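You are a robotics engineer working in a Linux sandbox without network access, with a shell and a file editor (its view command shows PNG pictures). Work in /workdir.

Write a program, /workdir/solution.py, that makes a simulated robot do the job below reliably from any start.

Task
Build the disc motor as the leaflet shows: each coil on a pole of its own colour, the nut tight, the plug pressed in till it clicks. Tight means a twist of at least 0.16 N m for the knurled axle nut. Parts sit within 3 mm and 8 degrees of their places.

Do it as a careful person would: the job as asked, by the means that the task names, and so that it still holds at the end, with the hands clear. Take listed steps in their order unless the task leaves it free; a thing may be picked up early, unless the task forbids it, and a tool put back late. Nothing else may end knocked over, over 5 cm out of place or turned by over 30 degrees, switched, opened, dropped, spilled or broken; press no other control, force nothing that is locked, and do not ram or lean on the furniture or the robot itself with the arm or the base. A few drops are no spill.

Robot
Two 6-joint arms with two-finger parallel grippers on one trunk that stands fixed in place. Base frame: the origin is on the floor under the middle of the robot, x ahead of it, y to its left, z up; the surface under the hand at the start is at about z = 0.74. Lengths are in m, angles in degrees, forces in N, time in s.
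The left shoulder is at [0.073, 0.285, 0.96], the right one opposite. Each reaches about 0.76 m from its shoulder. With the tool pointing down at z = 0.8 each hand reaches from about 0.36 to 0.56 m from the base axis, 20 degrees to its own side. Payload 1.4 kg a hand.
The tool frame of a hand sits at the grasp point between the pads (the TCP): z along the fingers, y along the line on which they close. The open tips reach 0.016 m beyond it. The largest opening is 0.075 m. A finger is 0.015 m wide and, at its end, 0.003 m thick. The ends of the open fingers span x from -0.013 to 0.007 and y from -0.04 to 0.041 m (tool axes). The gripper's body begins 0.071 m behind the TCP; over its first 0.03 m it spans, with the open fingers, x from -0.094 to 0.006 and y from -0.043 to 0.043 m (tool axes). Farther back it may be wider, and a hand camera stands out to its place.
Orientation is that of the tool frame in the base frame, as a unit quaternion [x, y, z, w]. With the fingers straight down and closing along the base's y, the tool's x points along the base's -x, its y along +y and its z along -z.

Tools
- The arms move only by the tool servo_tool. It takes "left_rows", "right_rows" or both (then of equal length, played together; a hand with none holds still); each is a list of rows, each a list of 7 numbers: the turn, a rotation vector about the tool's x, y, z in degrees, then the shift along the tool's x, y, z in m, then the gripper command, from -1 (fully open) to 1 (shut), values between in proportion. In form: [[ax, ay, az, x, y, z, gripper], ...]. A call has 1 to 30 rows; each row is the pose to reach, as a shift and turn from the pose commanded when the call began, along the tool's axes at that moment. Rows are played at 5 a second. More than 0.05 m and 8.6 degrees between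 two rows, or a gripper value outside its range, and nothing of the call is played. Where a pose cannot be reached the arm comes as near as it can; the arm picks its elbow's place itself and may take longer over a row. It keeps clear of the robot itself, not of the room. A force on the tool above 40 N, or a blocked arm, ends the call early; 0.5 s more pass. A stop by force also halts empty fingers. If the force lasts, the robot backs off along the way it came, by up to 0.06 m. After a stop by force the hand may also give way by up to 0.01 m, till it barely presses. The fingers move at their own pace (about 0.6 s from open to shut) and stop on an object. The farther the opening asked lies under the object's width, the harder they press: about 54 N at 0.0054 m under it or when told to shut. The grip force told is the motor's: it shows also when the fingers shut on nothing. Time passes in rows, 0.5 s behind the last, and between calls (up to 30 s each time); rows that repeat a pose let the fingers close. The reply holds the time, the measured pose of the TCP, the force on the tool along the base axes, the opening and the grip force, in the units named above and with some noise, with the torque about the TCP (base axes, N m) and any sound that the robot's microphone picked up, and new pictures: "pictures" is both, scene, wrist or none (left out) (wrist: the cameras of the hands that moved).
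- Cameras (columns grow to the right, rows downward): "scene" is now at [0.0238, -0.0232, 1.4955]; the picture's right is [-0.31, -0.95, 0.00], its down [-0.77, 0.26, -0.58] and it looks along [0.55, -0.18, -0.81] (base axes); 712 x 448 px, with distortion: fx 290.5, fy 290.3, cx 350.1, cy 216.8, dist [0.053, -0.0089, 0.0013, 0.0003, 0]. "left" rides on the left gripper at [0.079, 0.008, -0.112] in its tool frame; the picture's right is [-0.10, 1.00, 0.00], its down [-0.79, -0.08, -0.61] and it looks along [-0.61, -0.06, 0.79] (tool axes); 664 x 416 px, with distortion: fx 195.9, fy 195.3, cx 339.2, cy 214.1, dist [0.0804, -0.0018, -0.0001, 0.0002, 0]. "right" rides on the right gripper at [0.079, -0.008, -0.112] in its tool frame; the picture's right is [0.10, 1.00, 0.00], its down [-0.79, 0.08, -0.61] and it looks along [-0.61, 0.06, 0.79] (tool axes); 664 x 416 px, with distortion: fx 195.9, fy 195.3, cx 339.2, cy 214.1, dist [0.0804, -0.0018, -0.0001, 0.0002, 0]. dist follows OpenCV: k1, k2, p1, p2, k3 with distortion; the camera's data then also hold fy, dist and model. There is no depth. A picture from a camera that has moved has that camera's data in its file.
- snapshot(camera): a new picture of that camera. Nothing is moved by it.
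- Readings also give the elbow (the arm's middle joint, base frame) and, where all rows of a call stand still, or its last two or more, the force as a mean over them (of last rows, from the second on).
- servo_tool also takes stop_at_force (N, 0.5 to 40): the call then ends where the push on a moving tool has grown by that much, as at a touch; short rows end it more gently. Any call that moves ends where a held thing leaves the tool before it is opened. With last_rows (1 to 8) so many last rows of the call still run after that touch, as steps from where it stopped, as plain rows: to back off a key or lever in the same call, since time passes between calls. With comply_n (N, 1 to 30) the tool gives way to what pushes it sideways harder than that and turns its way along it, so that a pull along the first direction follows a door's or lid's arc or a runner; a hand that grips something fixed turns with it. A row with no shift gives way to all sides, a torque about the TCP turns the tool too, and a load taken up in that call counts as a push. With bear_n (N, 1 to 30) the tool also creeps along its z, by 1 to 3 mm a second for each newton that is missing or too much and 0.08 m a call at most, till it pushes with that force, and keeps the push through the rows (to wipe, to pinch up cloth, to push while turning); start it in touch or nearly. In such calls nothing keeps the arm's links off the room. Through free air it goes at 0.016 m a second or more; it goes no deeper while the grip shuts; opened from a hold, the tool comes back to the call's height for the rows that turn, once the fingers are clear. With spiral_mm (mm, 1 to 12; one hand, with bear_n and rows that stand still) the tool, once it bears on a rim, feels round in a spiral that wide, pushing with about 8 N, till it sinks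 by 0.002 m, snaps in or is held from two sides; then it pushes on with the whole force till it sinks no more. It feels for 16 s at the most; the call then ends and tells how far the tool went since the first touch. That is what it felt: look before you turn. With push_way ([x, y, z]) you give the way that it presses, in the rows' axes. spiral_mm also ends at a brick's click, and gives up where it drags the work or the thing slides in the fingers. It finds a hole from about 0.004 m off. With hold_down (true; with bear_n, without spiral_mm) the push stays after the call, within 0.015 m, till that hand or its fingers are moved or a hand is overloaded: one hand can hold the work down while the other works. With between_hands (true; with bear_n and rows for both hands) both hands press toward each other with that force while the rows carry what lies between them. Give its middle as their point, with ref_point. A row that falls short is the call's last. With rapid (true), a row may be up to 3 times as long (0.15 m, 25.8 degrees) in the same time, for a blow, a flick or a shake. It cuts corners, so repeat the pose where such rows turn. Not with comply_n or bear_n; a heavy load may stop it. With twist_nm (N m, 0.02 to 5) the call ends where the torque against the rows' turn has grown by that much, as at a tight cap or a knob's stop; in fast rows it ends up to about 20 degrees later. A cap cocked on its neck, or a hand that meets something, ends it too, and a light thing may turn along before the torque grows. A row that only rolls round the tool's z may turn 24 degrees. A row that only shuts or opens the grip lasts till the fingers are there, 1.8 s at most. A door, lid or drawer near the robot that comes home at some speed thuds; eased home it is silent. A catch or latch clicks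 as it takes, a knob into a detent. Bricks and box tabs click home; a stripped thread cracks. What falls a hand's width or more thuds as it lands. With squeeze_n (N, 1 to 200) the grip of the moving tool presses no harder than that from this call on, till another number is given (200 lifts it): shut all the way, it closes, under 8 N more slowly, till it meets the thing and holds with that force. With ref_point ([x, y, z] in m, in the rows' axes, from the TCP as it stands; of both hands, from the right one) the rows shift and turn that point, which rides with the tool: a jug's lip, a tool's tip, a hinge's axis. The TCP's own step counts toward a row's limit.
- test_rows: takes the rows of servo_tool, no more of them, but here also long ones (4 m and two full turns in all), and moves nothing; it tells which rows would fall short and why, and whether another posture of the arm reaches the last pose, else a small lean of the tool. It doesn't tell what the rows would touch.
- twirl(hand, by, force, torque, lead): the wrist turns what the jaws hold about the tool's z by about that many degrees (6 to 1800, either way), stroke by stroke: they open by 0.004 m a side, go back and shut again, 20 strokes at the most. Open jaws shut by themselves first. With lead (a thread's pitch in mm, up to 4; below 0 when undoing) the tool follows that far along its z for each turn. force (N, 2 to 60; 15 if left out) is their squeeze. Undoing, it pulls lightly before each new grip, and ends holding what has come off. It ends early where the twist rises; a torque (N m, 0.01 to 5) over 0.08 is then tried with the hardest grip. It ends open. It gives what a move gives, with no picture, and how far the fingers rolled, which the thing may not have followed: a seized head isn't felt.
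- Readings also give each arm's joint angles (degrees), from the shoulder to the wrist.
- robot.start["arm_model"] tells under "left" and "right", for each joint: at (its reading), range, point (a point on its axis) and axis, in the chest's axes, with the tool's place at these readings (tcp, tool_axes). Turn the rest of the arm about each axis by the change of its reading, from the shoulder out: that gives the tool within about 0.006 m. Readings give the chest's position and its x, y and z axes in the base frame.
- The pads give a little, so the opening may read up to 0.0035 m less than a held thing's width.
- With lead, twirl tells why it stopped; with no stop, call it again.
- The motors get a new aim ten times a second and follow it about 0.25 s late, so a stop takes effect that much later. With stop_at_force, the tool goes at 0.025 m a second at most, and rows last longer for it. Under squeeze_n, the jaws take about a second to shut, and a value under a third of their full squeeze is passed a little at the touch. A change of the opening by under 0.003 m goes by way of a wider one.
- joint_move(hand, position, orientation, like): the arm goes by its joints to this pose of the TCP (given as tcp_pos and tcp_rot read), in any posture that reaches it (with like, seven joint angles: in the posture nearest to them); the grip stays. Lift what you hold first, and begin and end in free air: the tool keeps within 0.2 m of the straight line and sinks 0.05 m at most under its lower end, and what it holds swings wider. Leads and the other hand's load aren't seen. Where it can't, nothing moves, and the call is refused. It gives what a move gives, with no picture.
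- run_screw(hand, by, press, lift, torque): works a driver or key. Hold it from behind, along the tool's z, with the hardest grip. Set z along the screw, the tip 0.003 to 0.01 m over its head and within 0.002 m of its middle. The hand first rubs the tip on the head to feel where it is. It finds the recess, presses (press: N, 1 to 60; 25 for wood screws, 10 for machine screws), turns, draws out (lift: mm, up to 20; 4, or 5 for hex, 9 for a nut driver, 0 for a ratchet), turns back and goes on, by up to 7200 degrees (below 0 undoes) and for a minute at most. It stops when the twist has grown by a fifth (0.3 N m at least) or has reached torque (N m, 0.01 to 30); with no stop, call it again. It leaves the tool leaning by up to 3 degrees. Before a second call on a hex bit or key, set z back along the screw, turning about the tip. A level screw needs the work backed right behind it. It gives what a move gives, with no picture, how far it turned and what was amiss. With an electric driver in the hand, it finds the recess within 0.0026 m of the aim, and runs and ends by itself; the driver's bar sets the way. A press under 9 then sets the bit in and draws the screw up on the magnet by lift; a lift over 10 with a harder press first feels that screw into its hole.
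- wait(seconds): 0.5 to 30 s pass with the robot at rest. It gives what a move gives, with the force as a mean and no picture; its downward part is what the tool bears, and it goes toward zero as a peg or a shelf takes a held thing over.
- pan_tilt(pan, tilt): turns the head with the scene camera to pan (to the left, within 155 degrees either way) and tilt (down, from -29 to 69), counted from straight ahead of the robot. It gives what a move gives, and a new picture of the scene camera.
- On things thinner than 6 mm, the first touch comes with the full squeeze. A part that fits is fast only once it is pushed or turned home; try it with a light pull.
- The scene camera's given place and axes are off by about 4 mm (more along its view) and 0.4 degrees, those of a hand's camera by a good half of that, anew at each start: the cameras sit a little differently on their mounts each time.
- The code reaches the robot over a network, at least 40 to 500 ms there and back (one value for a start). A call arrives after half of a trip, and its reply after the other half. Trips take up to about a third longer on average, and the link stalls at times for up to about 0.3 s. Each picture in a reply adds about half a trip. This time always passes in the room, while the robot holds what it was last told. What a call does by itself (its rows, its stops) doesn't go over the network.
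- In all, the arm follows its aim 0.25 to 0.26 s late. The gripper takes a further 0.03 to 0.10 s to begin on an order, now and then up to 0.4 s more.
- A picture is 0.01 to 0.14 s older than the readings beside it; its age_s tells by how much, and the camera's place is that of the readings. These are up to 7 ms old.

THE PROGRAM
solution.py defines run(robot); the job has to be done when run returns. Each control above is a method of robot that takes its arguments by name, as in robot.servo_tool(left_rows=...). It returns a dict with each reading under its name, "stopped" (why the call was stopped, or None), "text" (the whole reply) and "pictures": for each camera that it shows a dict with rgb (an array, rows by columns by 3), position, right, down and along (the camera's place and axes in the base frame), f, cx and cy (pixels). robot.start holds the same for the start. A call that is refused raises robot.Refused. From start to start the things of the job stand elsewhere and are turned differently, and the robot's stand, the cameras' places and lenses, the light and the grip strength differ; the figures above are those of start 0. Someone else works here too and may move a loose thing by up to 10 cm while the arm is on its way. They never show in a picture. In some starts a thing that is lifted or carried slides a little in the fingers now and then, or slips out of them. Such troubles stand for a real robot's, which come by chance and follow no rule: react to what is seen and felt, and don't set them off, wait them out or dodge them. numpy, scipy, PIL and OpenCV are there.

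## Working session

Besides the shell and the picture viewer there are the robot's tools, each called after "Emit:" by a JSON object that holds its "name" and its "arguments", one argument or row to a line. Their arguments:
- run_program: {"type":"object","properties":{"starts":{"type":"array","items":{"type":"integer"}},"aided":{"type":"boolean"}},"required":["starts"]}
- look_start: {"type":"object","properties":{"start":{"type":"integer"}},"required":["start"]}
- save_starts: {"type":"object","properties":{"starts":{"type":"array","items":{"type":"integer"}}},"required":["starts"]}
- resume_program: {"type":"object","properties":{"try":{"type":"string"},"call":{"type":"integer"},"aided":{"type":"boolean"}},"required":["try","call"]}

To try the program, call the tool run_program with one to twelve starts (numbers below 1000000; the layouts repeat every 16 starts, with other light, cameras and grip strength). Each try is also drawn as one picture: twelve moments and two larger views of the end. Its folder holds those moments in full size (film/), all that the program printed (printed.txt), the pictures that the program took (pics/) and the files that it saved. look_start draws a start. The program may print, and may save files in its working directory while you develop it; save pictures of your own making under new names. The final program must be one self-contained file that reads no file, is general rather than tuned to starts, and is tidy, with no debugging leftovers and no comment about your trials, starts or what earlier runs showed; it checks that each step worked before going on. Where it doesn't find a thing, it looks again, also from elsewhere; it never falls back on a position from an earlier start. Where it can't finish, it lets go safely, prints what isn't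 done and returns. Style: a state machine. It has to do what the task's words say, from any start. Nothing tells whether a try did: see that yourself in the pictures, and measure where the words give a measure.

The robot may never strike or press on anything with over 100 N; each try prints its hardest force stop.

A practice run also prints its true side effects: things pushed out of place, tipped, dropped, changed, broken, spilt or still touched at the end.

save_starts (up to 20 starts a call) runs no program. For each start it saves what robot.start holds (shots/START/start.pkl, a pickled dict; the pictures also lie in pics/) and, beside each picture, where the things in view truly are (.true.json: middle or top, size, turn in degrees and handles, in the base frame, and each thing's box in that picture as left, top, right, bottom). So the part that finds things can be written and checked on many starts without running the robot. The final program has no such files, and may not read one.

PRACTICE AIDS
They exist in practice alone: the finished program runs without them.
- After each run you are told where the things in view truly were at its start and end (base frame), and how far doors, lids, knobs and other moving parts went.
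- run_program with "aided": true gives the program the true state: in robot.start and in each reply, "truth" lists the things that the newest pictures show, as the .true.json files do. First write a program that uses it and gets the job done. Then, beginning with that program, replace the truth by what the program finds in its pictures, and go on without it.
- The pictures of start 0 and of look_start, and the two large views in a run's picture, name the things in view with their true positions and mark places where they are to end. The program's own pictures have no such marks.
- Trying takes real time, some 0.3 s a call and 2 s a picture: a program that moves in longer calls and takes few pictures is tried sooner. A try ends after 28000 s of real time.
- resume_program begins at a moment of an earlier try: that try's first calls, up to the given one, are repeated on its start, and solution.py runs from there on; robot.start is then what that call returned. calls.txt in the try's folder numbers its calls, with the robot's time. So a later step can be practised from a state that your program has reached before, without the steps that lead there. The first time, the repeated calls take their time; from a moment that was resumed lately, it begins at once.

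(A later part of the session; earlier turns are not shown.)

View /workdir/runs/022_start103/film.png

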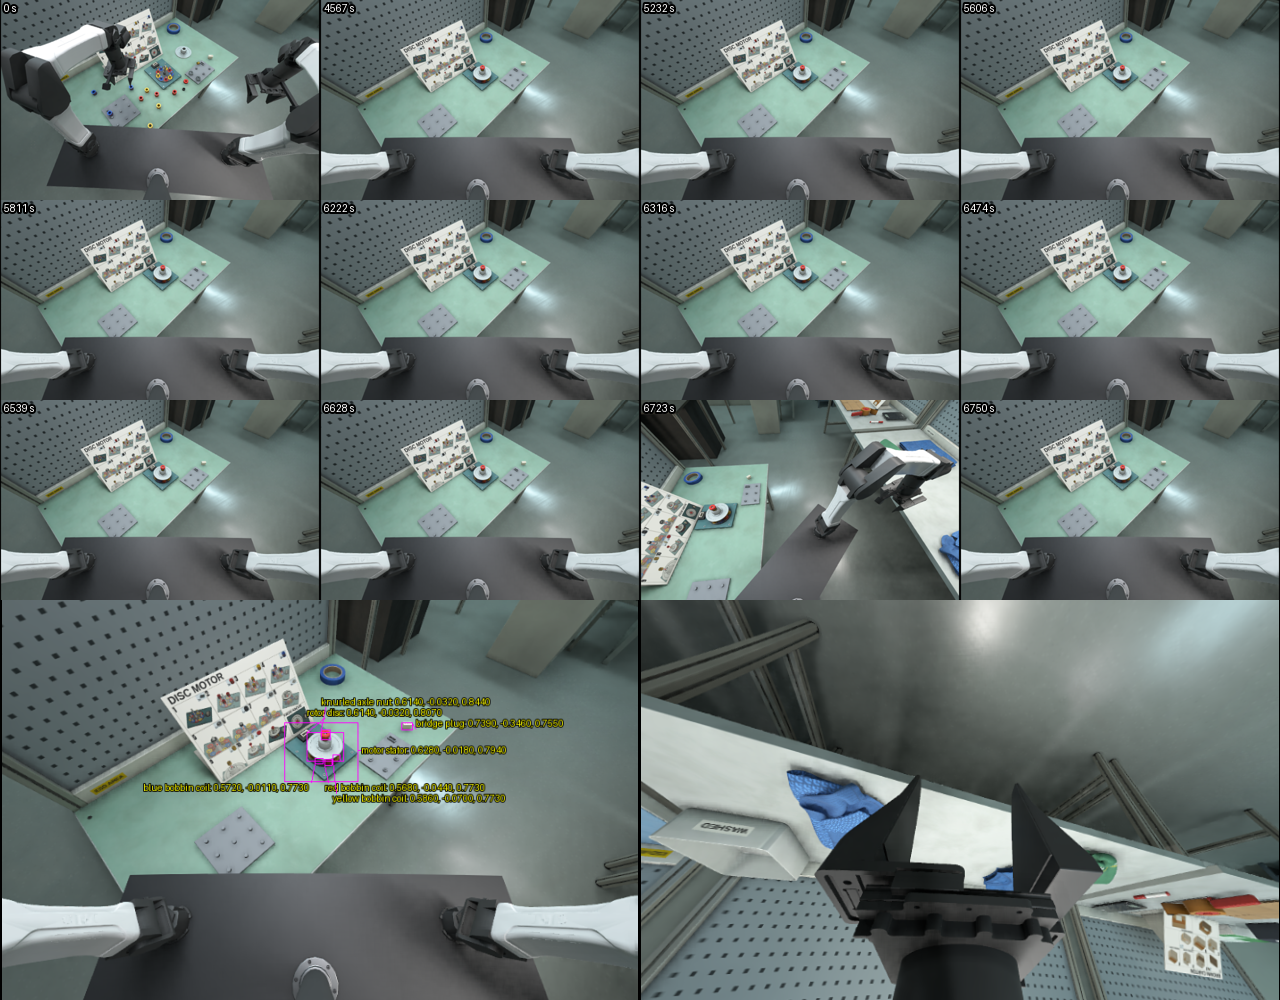

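```bash
cd /workdir && cat src/e_survey.py
```

```text
# ---------------------------------------------------------------- finding things

MINT = np.array([0.82, 1.0, 0.91], np.float32)
FLAT = np.array([10 * MM, 10 * MM, 0.01 * MM, 1e-4, 1e-4, 10 * DEG])
USUAL_AREA = {"coil": 1100, "nut": 1150, "bearing": 900, "plug": 750, "collar": 400, "spacer": 190}  # square mm


def disc(radius):
    return cv2.getStructuringElement(cv2.MORPH_ELLIPSE, (2 * radius + 1, 2 * radius + 1))


def morph(mask, operation, radius):
    return cv2.morphologyEx(mask.astype(np.uint8), operation, disc(radius)) > 0


def largest_patch(mask):
    count, labels, stats, _ = cv2.connectedComponentsWithStats(mask.astype(np.uint8), connectivity=4)
    return labels == 1 + stats[1:, cv2.CC_STAT_AREA].argmax() if count > 1 else mask


def filled_hull(size, pixels):
    mask = np.zeros(size, np.uint8)
    if len(pixels):
        cv2.fillConvexPoly(mask, cv2.convexHull(np.rint(np.clip(pixels, -4000, 4000)).astype(np.int32)), 1)
    return mask > 0


def silhouette(view, shape, pose, grow=0.0):
    """The pixels that a shape's solids cover."""
    solids = [np.vstack([circle_points(20) * (radius + grow) + [x, y, z] for z in (low, high + grow)])
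              for x, y, radius, low, high in shape.cylinders]
    solids += [np.array(list(product(*zip(box[:3] - grow, box[3:] + grow)))) for box in shape.boxes]
    mask = np.zeros(view.blocked.shape, bool)
    for corners in solids:
        mask |= filled_hull(mask.shape, view.project(apply(pose, corners)))
    return mask


def tints(view):
    """Masks of the colours in a picture, judged against the bench's green."""
    def mat_like(colours):
        red, green, blue = np.moveaxis(colours, -1, 0)
        light = colours.mean(-1) + 1e-3
        return ((np.abs((green - red) / light - 0.21) < 0.085) & (np.abs((green - blue) / light - 0.11) < 0.07)
                & (light > 0.4) & ~view.blocked)

    sample = view.smooth[::3, ::3][~view.blocked[::3, ::3]]
    sample = sample[sample[:, 1] > 0.8 * np.percentile(sample[:, 1], 70)]
    greenness = (2 * sample[:, 1] - sample[:, 0] - sample[:, 2]) / (sample.sum(1) + 1)
    reference = np.median(sample[greenness >= np.percentile(greenness, 75)], 0)
    for _ in range(2):
        colours = view.smooth * (MINT / np.maximum(reference, 1))
        mat = mat_like(colours)
        reference = np.median(view.smooth[mat], 0) if mat.any() else reference
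    small = cv2.resize(np.dstack([colours[..., 1] * mat, mat]).astype(np.float32), None, fx=0.125, fy=0.125,
                       interpolation=cv2.INTER_AREA)
    small = cv2.GaussianBlur(small, (0, 0), 3)
    colours = colours / cv2.resize((small[..., 0] + 0.02) / (small[..., 1] + 0.02), tuple(view.size))[..., None]
    red, green, blue = np.moveaxis(colours, -1, 0)
    light = colours.mean(-1) + 1e-3
    plain = (np.abs(green - red) < 0.115 * light) & (green - blue < 0.05 * light) & (blue - green < 0.14 * light)
    masks = {"mat": mat,
             "red": (red > 1.45 * green) & (red > 1.3 * blue) & (red > 0.18),
             "yellow": (green > 1.35 * blue) & (red > 0.9 * green) & (red < 1.4 * green) & (red > 0.18),
             "blue": (blue > 1.25 * green) & (blue > 1.3 * red) & (blue > 0.2),
             "black": colours.max(-1) < 0.42,
             "white": (light > 0.85) & (red > 0.95 * green) & (red > 1.02 * blue) & (green < 1.3 * blue),
             "grey": plain & (light > 0.55)}
    return {name: mask & ~view.blocked for name, mask in masks.items()}


class Sighting:
    """A patch that may be a part: its tint, its place, the height it rests at, and the area it shows in square metres.

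    It is fresh if it has turned up there since the last part was mounted.
    """

    def __init__(self, tint, position, floor, area):
        self.tint, self.position, self.floor, self.area, self.fresh = tint, position, floor, area, False
        self.radius = ROTOR.radius if tint == "disc" else float(np.sqrt(area / np.pi))


def tint_of(masks, rows, columns):
    """The first tint that has its share of these pixels."""
    needs = {"blue": 0.025, "yellow": 0.1, "red": 0.14, "black": 0.3, "white": 0.2}
    return next((tint for tint, need in needs.items() if masks[tint][rows, columns].mean() > need), "steel")


def patches(view, masks, mask, floor):
    """The patches of a mask as sightings; floor(places) gives the heights of what a part would rest on."""
    def sighting(pixels):
        outline = cv2.convexHull(pixels.astype(np.float32))[:, 0]
        rays = view.rays(pixels.mean(0) + np.array([[0, 0], [1, 0], [0, 1]]))
        heights = TABLE + np.arange(110, -1, -1) * MM
        places = view.eye + np.outer((heights + 11 * MM - view.eye[2]) / rays[0, 2], rays[0])
        position = places[np.argmax(floor(places) > heights - 0.5 * MM)]
        pixel = norm(np.cross(rays[1] - rays[0], rays[2] - rays[0])) * norm(position - view.eye) ** 2
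        tint = tint_of(masks, pixels[:, 1], pixels[:, 0])
        return Sighting(tint, position, floor(position), cv2.contourArea(outline) * pixel)

    count, labels = cv2.connectedComponents(mask.astype(np.uint8), connectivity=4)
    found = []
    for label in range(1, count):
        pixels = np.argwhere(labels == label)[:, ::-1]
        whole = sighting(pixels)
        if 1800 * MM ** 2 < whole.area < 3200 * MM ** 2 and whole.tint in CUES:
            along = (pixels - pixels.mean(0)) @ np.linalg.eigh(np.cov(pixels.T))[1][:, 1]
            found += [sighting(pixels[along < 0]), sighting(pixels[along >= 0])]
        else:
            found.append(whole)
    return found


def changes(view, before):
    """The pixels that differ between two pictures from the same place by more than a pixel's shift accounts for."""
    old = before.smooth * np.median(view.smooth / (before.smooth + 1), (0, 1))
    beyond = np.maximum(view.smooth - cv2.dilate(old, disc(1)), cv2.erode(old, disc(1)) - view.smooth)
    return morph(beyond.max(-1) > 14, cv2.MORPH_CLOSE, 2)


class Wall:
    """An upright or leaning board: the middle of its foot, the level way into it, its half width and its lean."""

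    def __init__(self, foot, inward, half_width, lean=0.0):
        self.foot, self.inward, self.half_width = foot, inward, half_width
        self.normal = UP * np.sin(lean) - inward * np.cos(lean)

    def distance(self, points):
        ahead = (points - self.foot) @ self.normal
        beside = np.abs((points - self.foot) @ np.cross(UP, self.inward)) - self.half_width
        return np.where(beside > 0, np.hypot(beside, np.maximum(ahead, 0)), np.maximum(ahead, beside))


class Chart:
    """The bench as one picture shows it from above."""

    CELL = 4 * MM
    CORNER = np.array([0.06, -1.0])
    SIZE = (270, 500)

    def __init__(self, view):
        self.view, self.masks = view, tints(view)
        self.points = self.place(np.moveaxis(np.indices(self.SIZE), 0, -1), TABLE + TRAY_TOP * MM)
        self.pixels = view.project(self.points)
        self.seen = view.shows(self.pixels) & ((self.points - view.eye) @ view.pose[:3, 2] > 0.02)
        mat = morph(self.layer(self.masks["mat"]) > 0.5, cv2.MORPH_OPEN, 1)
        self.mat = largest_patch(morph(mat, cv2.MORPH_CLOSE, 1))
        self.bench = filled_hull(self.SIZE, np.argwhere(self.mat)[:, ::-1])

    def place(self, cells, height=TABLE):
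        level_part = self.CORNER + np.asarray(cells) * self.CELL
        return np.concatenate([level_part, np.full(level_part.shape[:-1] + (1,), height)], -1)

    def cell(self, points):
        cells = np.rint((np.asarray(points)[..., :2] - self.CORNER) / self.CELL).astype(int)
        return tuple(np.moveaxis(np.clip(cells, 0, np.subtract(self.SIZE, 1)), -1, 0))

    def layer(self, mask):
        return self.view.sample(self.pixels, mask.astype(np.float32)) * self.seen

    def within(self, margin):
        """The pixels of the bench top, less a margin in cells."""
        bench = morph(self.bench, cv2.MORPH_ERODE if margin > 0 else cv2.MORPH_DILATE, abs(margin))
        return filled_hull(self.view.blocked.shape, self.pixels[bench & self.seen])

    def match(self, evidence, inside, reach, yaws):
        """The pose at which an outline holds the most evidence and has the least around it, and its score."""
        line = np.arange(-round(reach / self.CELL) - 4, round(reach / self.CELL) + 5) * self.CELL
        offsets = np.stack([*np.meshgrid(line, line, indexing="ij"), np.zeros((len(line),) * 2)], -1)
        best = (-np.inf, None)
        for yaw in yaws:
            body = inside(offsets @ turn(UP * yaw))
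            rim = morph(body, cv2.MORPH_DILATE, 3) & ~body
            kernel = body / body.sum() - rim / rim.sum()
            score = cv2.filter2D(evidence.astype(np.float32), -1, kernel.astype(np.float32))
            score[~self.bench] = -1
            if score.max() > best[0]:
                best = (float(score.max()), standing(self.place(np.unravel_index(score.argmax(), self.SIZE)), yaw))
        return best

    def find_plate(self, evidence, shape, period):
        """The best pose for the lowest box of a shape."""
        box = shape.boxes[0]
        half = (box[3:5] - box[:2]) / 2
        return self.match(evidence, lambda p: (np.abs(p[..., :2]) <= half).all(-1), norm(half),
                          np.arange(0, period, 5 * DEG))

    def find_stator(self, riders, before=None):
        """The stator's fit, where it was before or else anywhere; riders(pose) gives the parts that it carries."""
        for clutter in ([], [(CLUTTER, before)]) if before is not None else ():
            fit = fit_shape(self.view, STATOR, before, FLAT, riders(before) + clutter, (2, 1.5, 1.5))
            if fit.support > 0.62:
                return fit
        evidence = self.layer(~(self.masks["mat"] | self.masks["grey"] | self.masks["white"]))
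        evidence = morph(evidence > 0.5, cv2.MORPH_CLOSE, 3) & self.bench
        _, middle = self.find_plate(evidence, STATOR, np.pi)
        fits, to_axle = [], frame(-(STATOR.boxes[0, :3] + STATOR.boxes[0, 3:]) / 2 * [1, 1, 0])
        for yaw in np.arange(4) * np.pi / 2:
            pose = middle @ standing((0, 0, 0), yaw) @ to_axle
            pose, _ = seek(self.view, STATOR, pose, 6, riders(pose))
            fits.append(fit_shape(self.view, STATOR, pose, FLAT, riders(pose), (4, 3, 2, 2, 1.5, 1.5)))
        return max(fits, key=lambda fit: fit.support)

    def find_trays(self, covered):
        """The trays as pairs of shape and pose."""
        grey, trays = self.layer(self.masks["grey"] & ~covered) * self.bench, []
        for shape, period in ((COIL_TRAY, np.pi / 2), (PARTS_TRAY, np.pi)):
            score, pose = self.find_plate(grey, shape, period)
            if score > 0.5:
                pose = fit_shape(self.view, shape, pose, FLAT, reaches=(2.5, 2, 1.5)).pose
                grey *= 1 - self.layer(silhouette(self.view, shape, pose, 4 * MM))
                trays.append((shape, pose))
        return trays

    def find_disc(self, covered):
        evidence = self.layer((self.masks["grey"] | self.masks["white"]) & ~covered) * self.bench
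        score, pose = self.match(evidence, lambda p: np.hypot(p[..., 0], p[..., 1]) <= ROTOR.radius, ROTOR.radius, [0])
        pose, _ = seek(self.view, ROTOR.shape, shifted(pose, UP * ROTOR.height / 2), 6)
        fit = fit_shape(self.view, ROTOR.shape, pose, FLAT, reaches=(3, 2, 1.5))
        if score > 0.4 and score + fit.support > 1.05:
            return [Sighting("disc", fit.pose[:3, 3], TABLE, np.pi * ROTOR.radius ** 2)]
        return []

    def find_walls(self):
        """The leaflet, by the foot of its white sheet, and the board behind the bench."""
        sheet = largest_patch(morph(self.masks["white"] & self.within(5), cv2.MORPH_CLOSE, 1))
        if sheet.sum() < 1000:
            return []
        outline = cv2.approxPolyDP(cv2.convexHull(np.argwhere(sheet)[:, ::-1].astype(np.float32)), 3, True)[:, 0]
        corners = self.view.on_level(outline, TABLE)
        edges = list(zip(corners, np.roll(corners, -1, 0)))
        a, b = min((edge for edge in edges if norm(edge[1] - edge[0]) > 0.25), default=edges[0],
                   key=lambda edge: norm((edge[0] + edge[1]) / 2 - self.view.eye))
        inward = unit(np.cross(UP, b - a))
        inward *= np.sign(inward @ (a - self.view.eye))
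        box = self.place(cv2.boxPoints(cv2.minAreaRect(np.argwhere(self.mat).astype(np.float32))))
        middles = (box + np.roll(box, -1, 0)) / 2
        ways = unit(middles - box.mean(0))
        back = (ways @ inward).argmax()
        return [Wall((a + b) / 2, inward, norm(b - a) / 2 + 0.005, 22 * DEG), Wall(middles[back], ways[back], 0.8)]


def likeness(view, kind, position, reach=3.0):
    """How well an upright part near this place answers the picture, from 0 to 1."""
    trace = Trace(view, kind.shape, frame(position))
    return trace.best_shift(view, reach, 0.75)[1] if len(trace) > 8 else 0.0


class Bench:
    """What is known of the bench: the motor and what it carries, the trays, the walls and the loose things."""

    def __init__(self):
        self.stator = self.surveyed = None
        self.moved = False
        self.mounted, self.assembly = [], STATOR
        self.trays, self.walls, self.sightings = [], [], []
        self.misses, self.strays = [], []
        self.chart = self.reference = None

    def riders(self, stator):
        """The mounted parts as pairs of shape and pose, with the stator in this pose."""
        return [(kind.shape, stator @ seat) for kind, seat in self.mounted]

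    def motor(self):
        return [(STATOR, self.stator)] + self.riders(self.stator)

    def mount(self, seat):
        self.mounted.append((seat.kind, seat.pose))
        self.assembly = self.assembly.joined(seat.kind.shape, seat.pose[:3, 3])
        self.misses, self.strays, self.reference = [], [], None

    def note_stray(self, kind, pose):
        """Remember a part that a hand's camera has seen where it does not belong."""
        floor = pose[2, 3] - kind.depth(pose[:3, :3])
        self.strays.append(Sighting(kind.tint, pose[:3, 3], floor, np.pi * kind.radius ** 2))

    def floor(self, places):
        """The height of the broad top that lies under each place: the bench, a tray or the motor."""
        heights = np.full(np.shape(places)[:-1], TABLE)
        for shape, pose in self.trays + self.motor():
            local = apply(inverse(pose), places)[..., :2]
            tops = [((np.abs(local - (box[:2] + box[3:5]) / 2) < (box[3:5] - box[:2]) / 2 + 4 * MM).all(-1), box[5])
                    for box in shape.boxes[:None if shape is STATOR else 1]]
            tops += [(np.linalg.norm(local - (x, y), axis=-1) < radius, top)
                     for x, y, radius, _, top in shape.cylinders if radius > 0.012]
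            for inside, top in tops:
                heights = np.maximum(heights, np.where(inside, pose[2, 3] + top, TABLE))
        return heights

    def floors(self, sighting):
        """The heights that a sighted part may rest at, the likeliest first."""
        around = self.floor(sighting.position + circle_points(8) * 0.014)
        return [sighting.floor, *(height for height in np.unique(around) if abs(height - sighting.floor) > 4 * MM)]

    def carries(self, position):
        """Whether this place lies over the motor."""
        local = apply(inverse(self.stator), position)[:2]
        return bool(np.all((STATOR.boxes[0, :2] < local) & (local < STATOR.boxes[0, 3:5])))

    def survey(self, view):
        """Bring everything up to date from a view of the whole bench; False if it shows no motor."""
        chart = Chart(view)
        fit = chart.find_stator(self.riders, self.surveyed)
        if fit.support < 0.5:
            return False
        change = np.inf if self.surveyed is None else displacement(self.surveyed, fit.pose)
        if change > 1.5 * MM:
            self.surveyed = fit.pose
        if change > 4 * MM or self.reference is None or displacement(self.reference.pose, view.pose, 1) > 2 * MM:
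            self.reference, self.strays = view, [] if change > 4 * MM else self.strays
        self.stator, self.moved = self.surveyed, change > 5 * MM
        self.chart, self.walls = chart, self.walls or chart.find_walls()
        covered = self.cover(view, chart.find_disc(self.cover(view)))
        self.trays = [(shape, self.facing(view, shape, pose)) for shape, pose in chart.find_trays(covered)]
        self.sightings = self.scan(chart)
        for new in self.strays + self.arrivals(chart):
            known = [old for old in self.sightings if norm((new.position - old.position)[:2]) < old.radius + 3 * MM]
            self.sightings += [new] * (not known)
            for each in known or [new]:
                each.fresh = True
        return True

    def arrivals(self, chart):
        """The patches that have changed since the reference picture and are not bare mat."""
        view = chart.view
        changed = changes(view, self.reference) & ~chart.masks["mat"] & chart.within(0)
        return [each for each in patches(view, chart.masks, changed, self.floor) if each.area > 60 * MM ** 2]

    def glance(self, view):
        """Add the loose things that only this further view shows."""
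        self.sightings += [new for new in self.scan(Chart(view)) if all(
            new.tint != old.tint or norm(new.position - old.position) > 0.02 for old in self.sightings)]

    def cover(self, view, discs=()):
        """The pixels of the motor and of these discs."""
        return np.any([silhouette(view, shape, pose, 3 * MM) for shape, pose in self.motor()]
                      + [silhouette(view, ROTOR.shape, frame(each.position), 8 * MM) for each in discs], 0)

    def missed(self, sighting):
        """How often a close look at this place has come to nothing."""
        return sum(norm(sighting.position - place) < 0.015 for place in self.misses)

    def candidates(self, kind):
        """The sightings that may be a part of this kind, the likeliest first."""
        def doubt(sighting):
            usual = np.pi * kind.radius ** 2 if kind is ROTOR else USUAL_AREA[kind.name.split()[-1]] * MM ** 2
            tint = 0 if sighting.tint == kind.tint else 2 if {sighting.tint, kind.tint} & {"steel"} else 9
            if kind is COLLAR and sighting.tint in ("white", "black"):
                tint = 2
            if sighting.tint == "red" and kind.tint == "red":
                nut = likeness(self.chart.view, NUT, sighting.position - UP * 3 * MM)
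                coil = likeness(self.chart.view, COILS["red"], sighting.position)
                tint = np.clip(12 * (nut - coil - 0.07) * (-1 if kind is NUT else 1), -0.5, 1.5) + 0.5
            looks = tint + 3 * max(abs(np.log(sighting.area / usual)) - 0.25, 0)
            if sighting.fresh:
                looks = -1.5 if self.carries(sighting.position) else min(looks, 3) - 1
            return looks + 0.9 * self.missed(sighting)

        return [each for each in sorted(self.sightings, key=doubt) if doubt(each) < 4]

    def scan(self, chart):
        view = chart.view
        found = chart.find_disc(self.cover(view))
        covered = self.cover(view, found)
        masks, ground = chart.masks, chart.masks["mat"].copy()
        coloured = np.any([masks[tint] for tint in CUES], 0)
        marked = coloured | masks["black"] | masks["white"]
        for shape, pose in self.trays:
            tray = silhouette(view, shape, pose, 4 * MM)
            ground |= tray & (masks["grey"] | self.tray_lines(view, shape, pose) & ~marked)
            for at in BEARING_PEGS if shape is PARTS_TRAY else ():
                home = apply(pose, np.r_[at, PEG_TOP] * MM) + UP * BEARING.height / 2
                if likeness(view, BEARING, home) > 0.25:
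                    found.append(Sighting("steel", home, TABLE + PEG_TOP * MM, 850 * MM ** 2))
                    covered |= silhouette(view, BEARING.shape, frame(home), 4 * MM)
        ground |= self.behind_walls(view, -0.012) & ~coloured
        loose = chart.within(1) & ~(ground | covered | self.behind_walls(view, 0.025) | view.blocked)
        near_colour = morph(coloured & loose, cv2.MORPH_DILATE, 3)
        for mask in (loose & near_colour, loose & ~near_colour):
            mask = morph(morph(mask, cv2.MORPH_CLOSE, 1), cv2.MORPH_OPEN, 1)
            found += [new for new in patches(view, masks, mask, self.floor)
                      if new.area > (70 if new.tint == "black" else 150) * MM ** 2
                      and all(norm(new.position - old.position) > old.radius + 3 * MM for old in found)]
        return [each for each in found if each.tint == "disc" or each.tint == "blue" or each.area < 3000 * MM ** 2]

    def facing(self, view, shape, pose):
        """A tray's pose with its ends the right way round: as before, or else by where the bearings are."""
        ways = [pose, pose @ standing((0, 0, 0), np.pi)]
        before = [old for old_shape, old in self.trays if old_shape is shape]
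        if before:
            return max(ways, key=lambda way: way[:3, 0] @ before[0][:3, 0])
        return max(ways, key=lambda way: sum(likeness(view, BEARING, apply(way, np.r_[at, PEG_TOP + 5] * MM))
                                             for at in BEARING_PEGS))

    def behind_walls(self, view, depth):
        mask = np.zeros(view.blocked.shape, bool)
        for wall in self.walls:
            along = np.cross(UP, wall.inward) * (wall.half_width + 0.01)
            rise = unit(np.cross(wall.normal, along))
            foot = [wall.foot + wall.inward * depth + along * step for step in np.linspace(-1, 1, 9)]
            mask |= filled_hull(mask.shape, view.project(np.vstack([foot, foot + 0.3 * rise * np.sign(rise[2])])))
        return mask

    @staticmethod
    def tray_lines(view, shape, pose):
        """The pixels of a tray's rim and pegs."""
        pegs = Shape()
        pegs.cylinders, pegs.boxes = shape.cylinders, shape.boxes[1:]
        return silhouette(view, pegs, pose, 3 * MM) | ~morph(silhouette(view, shape, pose), cv2.MORPH_ERODE, 4)


def seek(view, shape, pose, reach, others=(), masked=True, on_level=True):
    """The pose moved to where its edges lie best within reach pixels, and its score."""
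    trace = Trace(view, shape, pose, others, False)
    if len(trace) < 8:
        return pose, 0.0
    shift, score = trace.best_shift(view, reach, max(1.0, reach / 14), masked)
    middle = trace.points.mean(0)
    pixel = view.project(middle)
    if on_level:
        return shifted(pose, view.on_level(pixel + shift, middle[2]) - middle), score
    about = frame(view.eye)
    return about @ frame(rotation=swing(view.rays(pixel), view.rays(pixel + shift))) @ inverse(about) @ pose, score


def resting_ways(kind):
    """Rotations in which a part may rest, each with how far its tilt is in doubt; first those in which it stands."""
    def ways(rotation, count, doubt, period=2 * np.pi):
        return [(turn(UP * period * index / count) @ rotation, doubt * DEG) for index in range(count)]

    over, lying = turn(X_AXIS * np.pi), turn(Y_AXIS * np.pi / 2)
    if kind is ROTOR:
        return ways(np.eye(3), 1, 1.5) + ways(turn(X_AXIS * 16 * DEG), 8, 8)
    if kind is PLUG:
        return (ways(np.eye(3), 15, 1.5, np.pi) + ways(over, 12, 6, np.pi) + ways(lying, 24, 10)
                + ways(turn(X_AXIS * np.pi / 2), 24, 10))
    found = ways(np.eye(3), 1, 1.5) + ways(turn(X_AXIS * 27 * DEG), 8, 12)
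    return found + (ways(lying, 10, 12, np.pi) if kind.reversible else ways(lying, 20, 12) + ways(over, 1, 10))


def agreement(view, masks, kind, fit, known):
    """A fit's support, less what the colours inside and around its outline say against it; known masks the motor."""
    body = silhouette(view, kind.shape, fit.pose)
    inside = morph(body, cv2.MORPH_ERODE, 1) & ~view.blocked
    if inside.sum() < 30:
        return 0.0
    band = morph(body, cv2.MORPH_DILATE, 5) & ~morph(body, cv2.MORPH_DILATE, 1)
    score = fit.support * min(fit.count / 45, 1) - masks["mat"][inside].mean()
    tint = tint_of(masks, *np.nonzero(inside))
    if kind.tint in masks:
        score -= (masks[kind.tint] & ~known)[band].mean() + (masks[kind.tint][inside].mean() < 0.12)
    if tint in CUES and tint != kind.tint and masks[tint][inside].mean() > 0.3:
        score -= 1
    return float(score)


def locate(view, bench, kind, place, floors, known=None):
    """The pose of a part that rests near this place, perhaps as known, with how well it agrees with the picture."""
    def favour(pose, doubt):
        """Standing parts are the likeliest, and a nut's boss shows only faint edges."""
        return 0.06 * (doubt < 5 * DEG) + 0.11 * (kind is NUT and (view.eye - pose[:3, 3]) @ pose[:3, 2] < 0)

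    masks, motor, tries = tints(view), bench.motor(), [] if known is None else [(np.inf, 5 * DEG, 0.16, known)]
    pixels = float(np.clip(0.024 * view.focal[0] / norm(place - view.eye), 8, 42))
    for floor, (rotation, doubt) in product(floors, resting_ways(kind)):
        start = frame([*place[:2], floor + kind.depth(rotation)], rotation)
        pose, score = seek(view, kind.shape, start, pixels, motor)
        if all(shape is not kind.shape or norm((pose - own)[:3, 3]) > 8 * MM for shape, own in motor):
            tries.append((score + 1.7 * favour(pose, doubt), doubt, 0.0, pose))
    best, cover = (-np.inf, None), bench.cover(view)
    for _, doubt, trust, pose in sorted(tries, key=lambda each: -each[0])[:26 if kind is NUT else 10]:
        pose, _ = seek(view, kind.shape, pose, 8, motor)
        spread = [0.012, 0.012, 0.006, doubt, doubt, 15 * DEG]
        fit = fit_shape(view, kind.shape, pose, spread, motor, (5, 4, 3, 2, 1.5, 1.5))
        score = agreement(view, masks, kind, fit, cover) + favour(fit.pose, doubt) + trust
        best = max(best, (score, fit.pose), key=lambda each: each[0])
    return best[1], best[0]


def mistaken(view, bench, kind, pose, score, floors):
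    """Whether what was located is rather another kind of part in the same colour."""
    for rival in KINDS:
        if rival is not kind and rival.tint == kind.tint:
            other, other_score = locate(view, bench, rival, pose[:3, 3], floors)
            if other_score > score + 0.15 and norm((other - pose)[:3, 3]) < 0.025:
                return True
    return False
```

```bash
cd /workdir && sed -n '1,3p' runs/022_start103/calls.txt; grep -n pan_tilt runs/022_start103/calls.txt | sed -n '20,50p' | cut -c1-150; ls runs/022_start103/pics | grep png | sed -n '150,230p' | tr '\n' ' '; grep -E "plug" runs/021_start23/log.txt | head; sed -n '/== survey plug/,$p' runs/021_start23/log.txt | cut -c1-220 | head -40
```

```text
1 6.7 s servo_tool
2 8.1 s servo_tool
3 14.3 s servo_tool
387:387 869.8 s pan_tilt
393:393 891.5 s pan_tilt
425:425 954.5 s pan_tilt
433:433 987.9 s pan_tilt
441:441 1021.9 s pan_tilt
458:458 1070.0 s pan_tilt
473:473 1111.9 s pan_tilt
501:501 1164.6 s pan_tilt
581:581 1414.5 s pan_tilt
587:587 1464.8 s pan_tilt
593:593 1516.8 s pan_tilt
599:599 1567.7 s pan_tilt
605:605 1622.8 s pan_tilt
609:609 1651.2 s pan_tilt
615:615 1703.3 s pan_tilt
616:616 1706.2 s pan_tilt
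617:617 1709.0 s pan_tilt
621:621 1729.3 s pan_tilt
622:622 1733.0 s pan_tilt
626:626 1758.8 s pan_tilt
627:627 1762.2 s pan_tilt
628:628 1765.5 s pan_tilt
632:632 1790.5 s pan_tilt
633:633 1793.5 s pan_tilt
634:634 1796.3 s pan_tilt
635:635 1799.8 s pan_tilt
636:636 1802.7 s pan_tilt
637:637 1805.6 s pan_tilt
645:645 1889.6 s pan_tilt
651:651 1918.5 s pan_tilt
657:657 1947.5 s pan_tilt
1286_scene.png 1289_left.png 1292_scene.png 1295_right.png 1298_scene.png 129_right.png 1301_left.png 1304_scene.png 1307_left.png 1310_scene.png 1312_left.png 1314_scene.png 1317_left.png 1320_scene.png 1323_right.png 1326_scene.png 1329_left.png 1332_scene.png 1333_scene.png 1335_left.png 1337_scene.png 1340_left.png 1343_scene.png 1344_scene.png 1345_scene.png 1348_right.png 1350_right.png 1353_scene.png 1356_left.png 1359_scene.png 135_right.png 1362_left.png 1365_scene.png 1368_left.png 1371_scene.png 1374_left.png 1377_scene.png 137_right.png 1380_left.png 1383_scene.png 1386_left.png 1389_scene.png 1392_right.png 1395_scene.png 1398_left.png 139_right.png 1401_scene.png 1404_left.png 1407_scene.png 1410_left.png 1413_scene.png 1416_right.png 1419_scene.png 1422_left.png 1425_scene.png 1428_left.png 1431_scene.png 1434_left.png 1437_scene.png 1440_left.png 1443_scene.png 1446_right.png 1449_scene.png 1450_scene.png 1451_scene.png 1454_left.png 1457_scene.png 1460_left.png 1463_scene.png 1464_scene.png 1466_left.png 1468_scene.png 1471_right.png 1474_scene.png 1475_scene.png 1478_left.png 1481_scene.png 1484_left.png 1487_scene.png 1488_scene.png 1489_scene.png [551 1142] == survey plug
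[554 1152] == choose plug
[554 1152] == inspect plug
[557 1162] == decide plug
[557 1162] == grasp plug
[563 1172] == relay plug
[570 1184] == survey plug
[573 1193] == choose plug
[573 1193] == inspect plug
[576 1202] == decide plug
[551 1142] == survey plug
[554 1152] == choose plug
[554 1152]    cands [('white', [757.0, -349.0, 751.0], 837, ''), ('steel', [190.0, 158.0, 751.0], 778, '')]
[554 1152]    plan right cost 11.5 RELAY  part [ 757. -349.  755.] cant 0 joints [-5.8 82.3 16.4 31.8  6.5 -2.1] pitch 50
[554 1152] == inspect plug
[557 1162]    locate score 0.96 moved [-9.6  5.5 -1.1] tilt 3 true-est None
[557 1162] == decide plug
[557 1162]    plan right cost 7.6 RELAY  part [ 746. -344.  754.] cant -0 joints [-5.7 76.4 28.7 25.4  7.6 -2.9] pitch 50
[557 1162] == grasp plug
[563 1172]    hold w 30.9 sup 0.62 at [ 6.3 -0.  14.5] raw [ 5.  -0.1 11.5] axis [50.2 -0. ] raw [43.8  0.5]
[563 1172] == relay plug
[565 1177]    hold w 30.9 sup 0.66 at [ 5.1 -0.1 11.4] raw [ 3.7 -0.  14.7] axis [44.1  0.3] raw [52.5  0.2]
[567 1179]    hold w 30.9 sup 0.76 at [ 4.9 -0.1 12.8] raw [ 3.4  0.1 15.2] axis [52.2  0.2] raw [52.2  0.7]
[570 1184] == survey plug
[573 1193] == choose plug
[573 1193]    cands [('white', [365.0, -1.0, 751.0], 739, 'F'), ('steel', [190.0, 158.0, 751.0], 769, '')]
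[573 1193]    plan left cost 2.4   part [365.  -1. 755.] cant 0 joints [-34.1  35.1 104.4  12.5 -36.5  45.5] pitch 45
[573 1193] == inspect plug
[576 1202]    locate score 0.83 moved [-4.3 -2.5 -1.3] tilt 2 true-est [-2.4 -0.1  1.3]
[576 1202] == decide plug
[576 1202]    plan left cost 2.0   part [361.  -3. 754.] cant -0 joints [-45.1  30.5 118.6 -12.8  -0.2  -1.2] pitch 45
[576 1202] == inspect plug
[578 1207]    locate score 0.90 moved [ 2.9 -4.9 -2.1] tilt 2 true-est [-6.3  2.   2.6]
[578 1207] == decide plug
[578 1207]    plan left cost 2.0   part [361.  -4. 755.] cant 0 joints [-45.   30.6 118.4 -12.6  -1.   -0.2] pitch 45
[578 1207] == grasp plug
[584 1217]    hold w 15.0 sup 0.67 at [ 6.  -0.  15.9] raw [ 5.9 -0.2 17.5] axis [45.2  0. ] raw [45. -0.]
[584 1217] == carry plug
[585 1220] == align plug
[586 1220]    hold w 15.0 sup 0.74 at [ 6.2 -0.1 16.9] raw [ 5.7 -0.2 17.8] axis [45.2 -0. ] raw [44.4  0. ]
[586 1220]    sight True sup 0.90 n 167 corr [ 0.4  1.1  1.   0.1 -0.1  0.2]
[586 1220]    held true-est [-1.1  0.8  0.5] off target [  0.6   1.1 104.7]
[587 1223] == align plug
[588 1223]    hold w 15.0 sup 0.68 at [ 6.2 -0.1 16.9] raw [ 6.2 -0.2 17.2] axis [45.2 -0. ] raw [44.8 -0.1]
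[588 1223]    sight True sup 0.68 n 213 corr [-0.4 -0.9  0.5  0.1  0.1 -0.1]
[588 1223]    held true-est [-2.5  0.   0.2] off target [ 0.8 -1.7 16. ]
[588 1223] == enter plug
[592 1228]    glide lower  lag [ 0.1 -1.5  1.1] F [-7.9  1.7  4.8] w 15.0 T [10.  9.  1.] off [ 1.1  0.2 -2.6]
[593 1229]    glide lower  lag [ 0.2 -3.   3.2] F [0.4 0.5 5.9] w 15.0 T [14.  3.  3.] off [ 1.1 -1.5 -3.8]
[594 1232]    circle 2.0 lag [ 0.3 -3.8  2.7] F [ 1.8 -0.6  7.8] off [ 0.8 -2.4 -4.4]
```

```bash
cd /workdir && cat t_far3.py; cat t_stray.py | head -40; cat src/d_models.py | sed -n '1,175p'
```

```text
from t_far import *
for k,step,yaw in((13,2,0),(7,6,0),(8,6,0),(7,9,0),(7,9,.8),(7,9,1.6),(8,9,0),(8,9,.8),(8,9,2.4)):
    b,arms,seats,kind,s,pose=far(k,step,yaw);room=Room(b,s);t=time.time()
    if step==9: pose[:3,3]+=unit((pose[:3,3]-arms[1].linkage.base)*[1,1,0])*.02
    p=plan(b,room,arms,arms,seats,pose)
    print(k,kind.name,p.arm and p.arm.hand,'%.1f'%p.cost,'%.1fs'%(time.time()-t),p.arm and (p.arm.joints(p.tool)/DEG,'cant %.0f'%(np.arcsin(p.tool[2,1])/DEG),apply(inverse(p.tool),pose[:3,3])/MM,p.grasp.span,p.pull,p.goal and p.goal.poses[0][:3,3]))
from t_diff import *
def state(run,n,name='survey'):
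    g=globals(); 
    if 'U' not in g:
        src=open('/workdir/hooks.py').read(); g['Spy']=type('Spy',(),{}); exec(src[:src.index('def save_state')],g)
    return U(open(glob.glob(f'/workdir/runs/{run}/state_{n}_{name}.pkl')[0],'rb')).load()
def arms_of(run,n):
    return state(run,n).arms
if __name__=='__main__':
  for run,i,j,n,kind,views in(('016_start18',2,3,22,COILS['red'],(35,46,92)),('016_start8',2,3,44,PLUG,(47,53,69,71))):
    S=scenes(run);b=Bench();b.survey(View(load(S[i])));b.survey(View(load(S[j])))
    C=b.candidates(kind);print([(s.tint,s.position,round(s.floor,3),round(s.area*1e6),s.fresh) for s in C[:3]],[s.position for s in b.sightings if s.fresh]);s=C[0];print(b.floors(s))
    ims=[]
    for k in dump(run,min(views),max(views),('sight','locate')):
        if k['n'] in views:
            t=time.time();pose,score=locate(k['view'],b,kind,s.position,b.floors(s));p=at_rest(k['view'],kind,pose,b.floors(s)).pose
            print(k['n'],'%.2f'%score,pose[:3,3]*1e3,p[:3,3]*1e3,p[:3,2],p[2,:3],'%.1fs'%(time.time()-t));ims.append(draw(k['view'],[Trace(k['view'],kind.shape,p)],scale=250))
            t=time.time();A=arms_of(run,n if n!=44 else 41);pk=plan(b,Room(b,s),A,A,leaflet_steps()[0 if kind is not PLUG else 9],p)
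            print('    plan',pk.arm and pk.arm.hand,'%.1f'%pk.cost,pk.goal and (pk.goal.poses[0][:3,3],pk.goal.poses[0][:3,2]),pk.arm and (pk.tool[:3,2],pk.grasp.opening),'%.1fs'%(time.time()-t))
    sheet(ims,4,'/workdir/v/%s.png'%('a' if kind is PLUG else 'b'))


# ---------------------------------------------------------------- the things on the bench (sizes in millimetres)

CUES = {"red": RED, "yellow": YELLOW, "blue": BLUE}
OVER_COPPER = {"red": (0.3, -1.0, 0.45), "yellow": (-0.1, 1.0, -0.4), "blue": (-0.55, 0.1, 0.6)}
POLE_COLOURS = ("blue", "red", "yellow") * 3
POLES = [47 * level((40 * k - 10) * DEG)[:2] for k in range(9)]
POLE_FOOT, POLE_TOP, SHOULDER, SHAFT_TOP, AXLE_TOP = 21.1, 47.2, 49.0, 94.5, 108.4
SOCKET, SOCKET_FOOT, SOCKET_FLOOR, SOCKET_TOP = (101.9, 0.0), 24.8, 26.8, 34.1
TRAY_TOP, PEG_TOP = 10.0, 16.0
BEARING_PEGS = [(-64, -32), (-64, 32)]


def stator_shape():
    """The motor's base: origin under the axle, x toward the socket."""
    shape = Shape()
    for at, colour in zip(POLES, POLE_COLOURS):
        shape.ring(4.75, POLE_TOP, CUES[colour], 12, at)
        shape.ring(15.1, POLE_FOOT, CUES[colour], 24, at)
        shape.cylinder(6.9, POLE_FOOT + 3, POLE_TOP - 1.5, at, ANY, 4)
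    shape.box((-84, -84, 0), (124, 84, 12.8))
    shape.box((-81, -81, 0), (121, 81, 16))
    shape.rectangle((-84.9, -84.9), (124.9, 84.9), 12.85, DARK, 6, facing=-1)
    for at in product((-70, 70), repeat=2):
        shape.ring(4.9, 17.1, BRIGHT, 12, at)
        shape.ring(2, 17.1, DARK, 6, at)
    socket = (((17.8, 26), SOCKET_FOOT, DARK, 4, -1), ((17.6, 25.8), 16.1, DARK, 4, 1),
              ((8.65, 16.55), SOCKET_TOP, BRIGHT, 2, 0), ((4.1, 12.4), SOCKET_TOP, DARK, 2, 0))
    for half, height, cue, step, facing in socket:
        shape.rectangle(np.subtract(SOCKET, half), np.add(SOCKET, half), height, cue, step, facing)
        shape.box((*np.subtract(SOCKET, half), 0), (*np.add(SOCKET, half), height))
    shape.cylinder(64, 0, POLE_FOOT - 0.1)
    shape.cylinder(8.9, POLE_FOOT, SHOULDER, cue=ANY)
    shape.ring(9, SHOULDER, BRIGHT, 20)
    shape.cylinder(5.85, SHOULDER, SHAFT_TOP, cue=ANY, count=16)
    shape.cylinder(4.8, SHAFT_TOP, AXLE_TOP - 1, cue=ANY, count=6)
    shape.ring(3.9, AXLE_TOP, ANY, 16)
    return shape


def tray_shape(half, pegs, holder=None):
    """A flat tray with pegs (place, radius, top) and perhaps a holder for the plug."""
    shape = Shape()
    shape.rectangle(np.negative(half), half, TRAY_TOP, ANY, 6)
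    shape.box((*np.negative(half), 0), (*half, TRAY_TOP))
    for at, radius, top in pegs:
        shape.cylinder(radius, TRAY_TOP, top, at)
        shape.ring(radius, TRAY_TOP, DARK, 12, at)
    if holder:
        shape.box((*np.subtract(holder, (8, 16)), TRAY_TOP), (*np.add(holder, (8, 16)), PEG_TOP))
    return shape


def coil_shape(colour):
    """A bobbin: two flanges and a band in its colour, with copper between them."""
    shape, band = Shape(), OVER_COPPER[colour]
    shape.cylinder(13.25, -9.05, 9.05, cue=ANY, count=10)
    for end in (-1, 1):
        shape.cylinder(13.9, 9.05 * end, 12 * end)
        shape.ring(13.9, 12.05 * end, CUES[colour], 40)
        shape.ring(7.55, 12 * end, DARK, 24, facing=end)
        shape.ring(13.25, 2.6 * end, band, 32, outward=UP * end)
        for radius, facing in ((13.9, end), (13.25, -end)):
            shape.ring(radius, 9.05 * end, band, 32, facing=facing, outward=-UP * end)
    return shape


def sleeve_shape(radius, bore, height, cue):
    shape = Shape()
    shape.cylinder(radius, -height / 2, height / 2, cue=cue, count=10)
    for end in (-1, 1):
        shape.ring(radius, (height / 2 - 0.4) * end, cue, 40)
        shape.ring(bore, height / 2 * end, DARK, 28, facing=end)
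    return shape


def bearing_shape():
    shape = Shape()
    shape.cylinder(15.7, -5, 5, cue=ANY, count=6)
    for end in (-1, 1):
        shape.ring(15.7, 4.5 * end, ANY, 48)
        shape.ring(13.35, 5 * end, DARK, 48, facing=end)
        shape.ring(9.0, 5 * end, BRIGHT, 36, facing=end)
        shape.ring(6.7, 5 * end, DARK, 24, facing=end)
    return shape


def rotor_shape():
    shape = Shape()
    shape.cylinder(62.8, -18, -13.1)
    shape.ring(63.1, -13.1, ANY, 90)
    shape.ring(62.9, -18.1, ANY, 90)
    shape.ring(29.3, -12.1, ANY, 48)
    shape.cylinder(22.1, -12.1, 17.6, cue=ANY, count=10)
    shape.ring(22.5, 17.6, ANY, 48)
    shape.ring(12.1, 17.6, DARK, 32)
    return shape


def nut_shape():
    """A knurled wheel with a boss under it."""
    shape = Shape()
    shape.cylinder(16, -2.1, 8, cue=RED)
    shape.cylinder(9.85, -7.3, -2.1)
    shape.ring(15.7, 8, RED, 48)
    shape.ring(16, -2.1, RED, 48)
    shape.ring(5.4, 8, DARK, 20, facing=1)
    shape.ring(9.6, -3, ANY, 32, facing=-1)
    shape.ring(9.85, -7.3, ANY, 32)
    shape.ring(5.4, -7.3, DARK, 20, facing=-1)
    return shape


def plug_shape():
    shape = Shape()
    for half, low, high, count in (((7.9, 15.7), -5.6, 14.5, 10), ((4, 12), -14.5, -5.6, 6)):
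        shape.box((*np.negative(half), low), (*half, high))
        shape.rectangle(np.negative(half), half, low, ANY, 2)
        for corner in product((-1, 1), repeat=2):
            shape.line((*np.multiply(corner, half), low), (*np.multiply(corner, half), high), (*corner, 0), ANY, count)
    shape.rectangle((-7.6, -15.45), (7.6, 15.45), 14.5, ANY, 2)
    for y in (-8.9, 0, 8.9):
        shape.ring(1.7, 15.7, DARK, 12, (0, y), facing=1)
    return shape


class Kind:
    """A kind of part. Its frame lies at its middle, z along its axis.

    spans are the widths that the fingers may close on, along its y and then its x; grip is the height
    above its middle at which they take it.
    """

    def __init__(self, name, tint, shape, radius, height, spans, grip, reversible=True):
        self.name, self.tint, self.shape, self.reversible = name, tint, shape, reversible
        self.radius, self.height, self.grip = radius * MM, height * MM, grip * MM
        self.spans = [span * MM for span in spans]
        self.round = len(spans) == 1

    def depth(self, rotation):
        """How far it reaches below its middle in this attitude."""
        x, y, z = np.abs(rotation[2])
        return self.height / 2 * z + (self.radius * np.hypot(x, y) if self.round else np.dot(self.spans, (y, x)) / 2)

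    def flat(self, rotation):
        """The nearest attitude in which it stands or lies flat."""
        if self.round and abs(rotation[2, 2]) < 0.5:
            normal = unit(UP - rotation[:, 2] * rotation[2, 2])
        else:
            normal = rotation[:, 2 if self.round else np.abs(rotation[2]).argmax()]
        return swing(normal * np.sign(normal[2]), UP) @ rotation


COILS = {colour: Kind(colour + " coil", colour, coil_shape(colour), 14, 24, [28], 9) for colour in CUES}
BEARING = Kind("bearing", "steel", bearing_shape(), 16, 10, [32], 3.5)
SPACER = Kind("spacer", "black", sleeve_shape(9.25, 6.7, 12, DARK), 9.25, 12, [18.5], 5.5)
ROTOR = Kind("rotor", "disc", rotor_shape(), 63, 36, [44], 11, reversible=False)
COLLAR = Kind("collar", "yellow", sleeve_shape(9.25, 7.0, 15, YELLOW), 9.25, 15, [18.5], 5.5)
NUT = Kind("nut", "red", nut_shape(), 16, 16, [32], 6.5, reversible=False)
PLUG = Kind("plug", "white", plug_shape(), 17.5, 30, [32, 16], 8, reversible=False)
KINDS = [*COILS.values(), BEARING, SPACER, ROTOR, COLLAR, NUT, PLUG]

STATOR = stator_shape()
CLUTTER = Shape()  # hides whatever may lie on the poles
CLUTTER.cylinder(68, POLE_FOOT, SHAFT_TOP)
COIL_TRAY = tray_shape((84, 84), [(at, 5.5, PEG_TOP) for at in product((-58, 0, 58), repeat=2)])
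PARTS_TRAY = tray_shape((90.7, 59.5), [(at, radius, top) for at in BEARING_PEGS + [(0, -32), (0, 32), (64, -32)]
                                       for radius, top in ((8.3, PEG_TOP), (4.2, 20))], holder=(64, 32))
```

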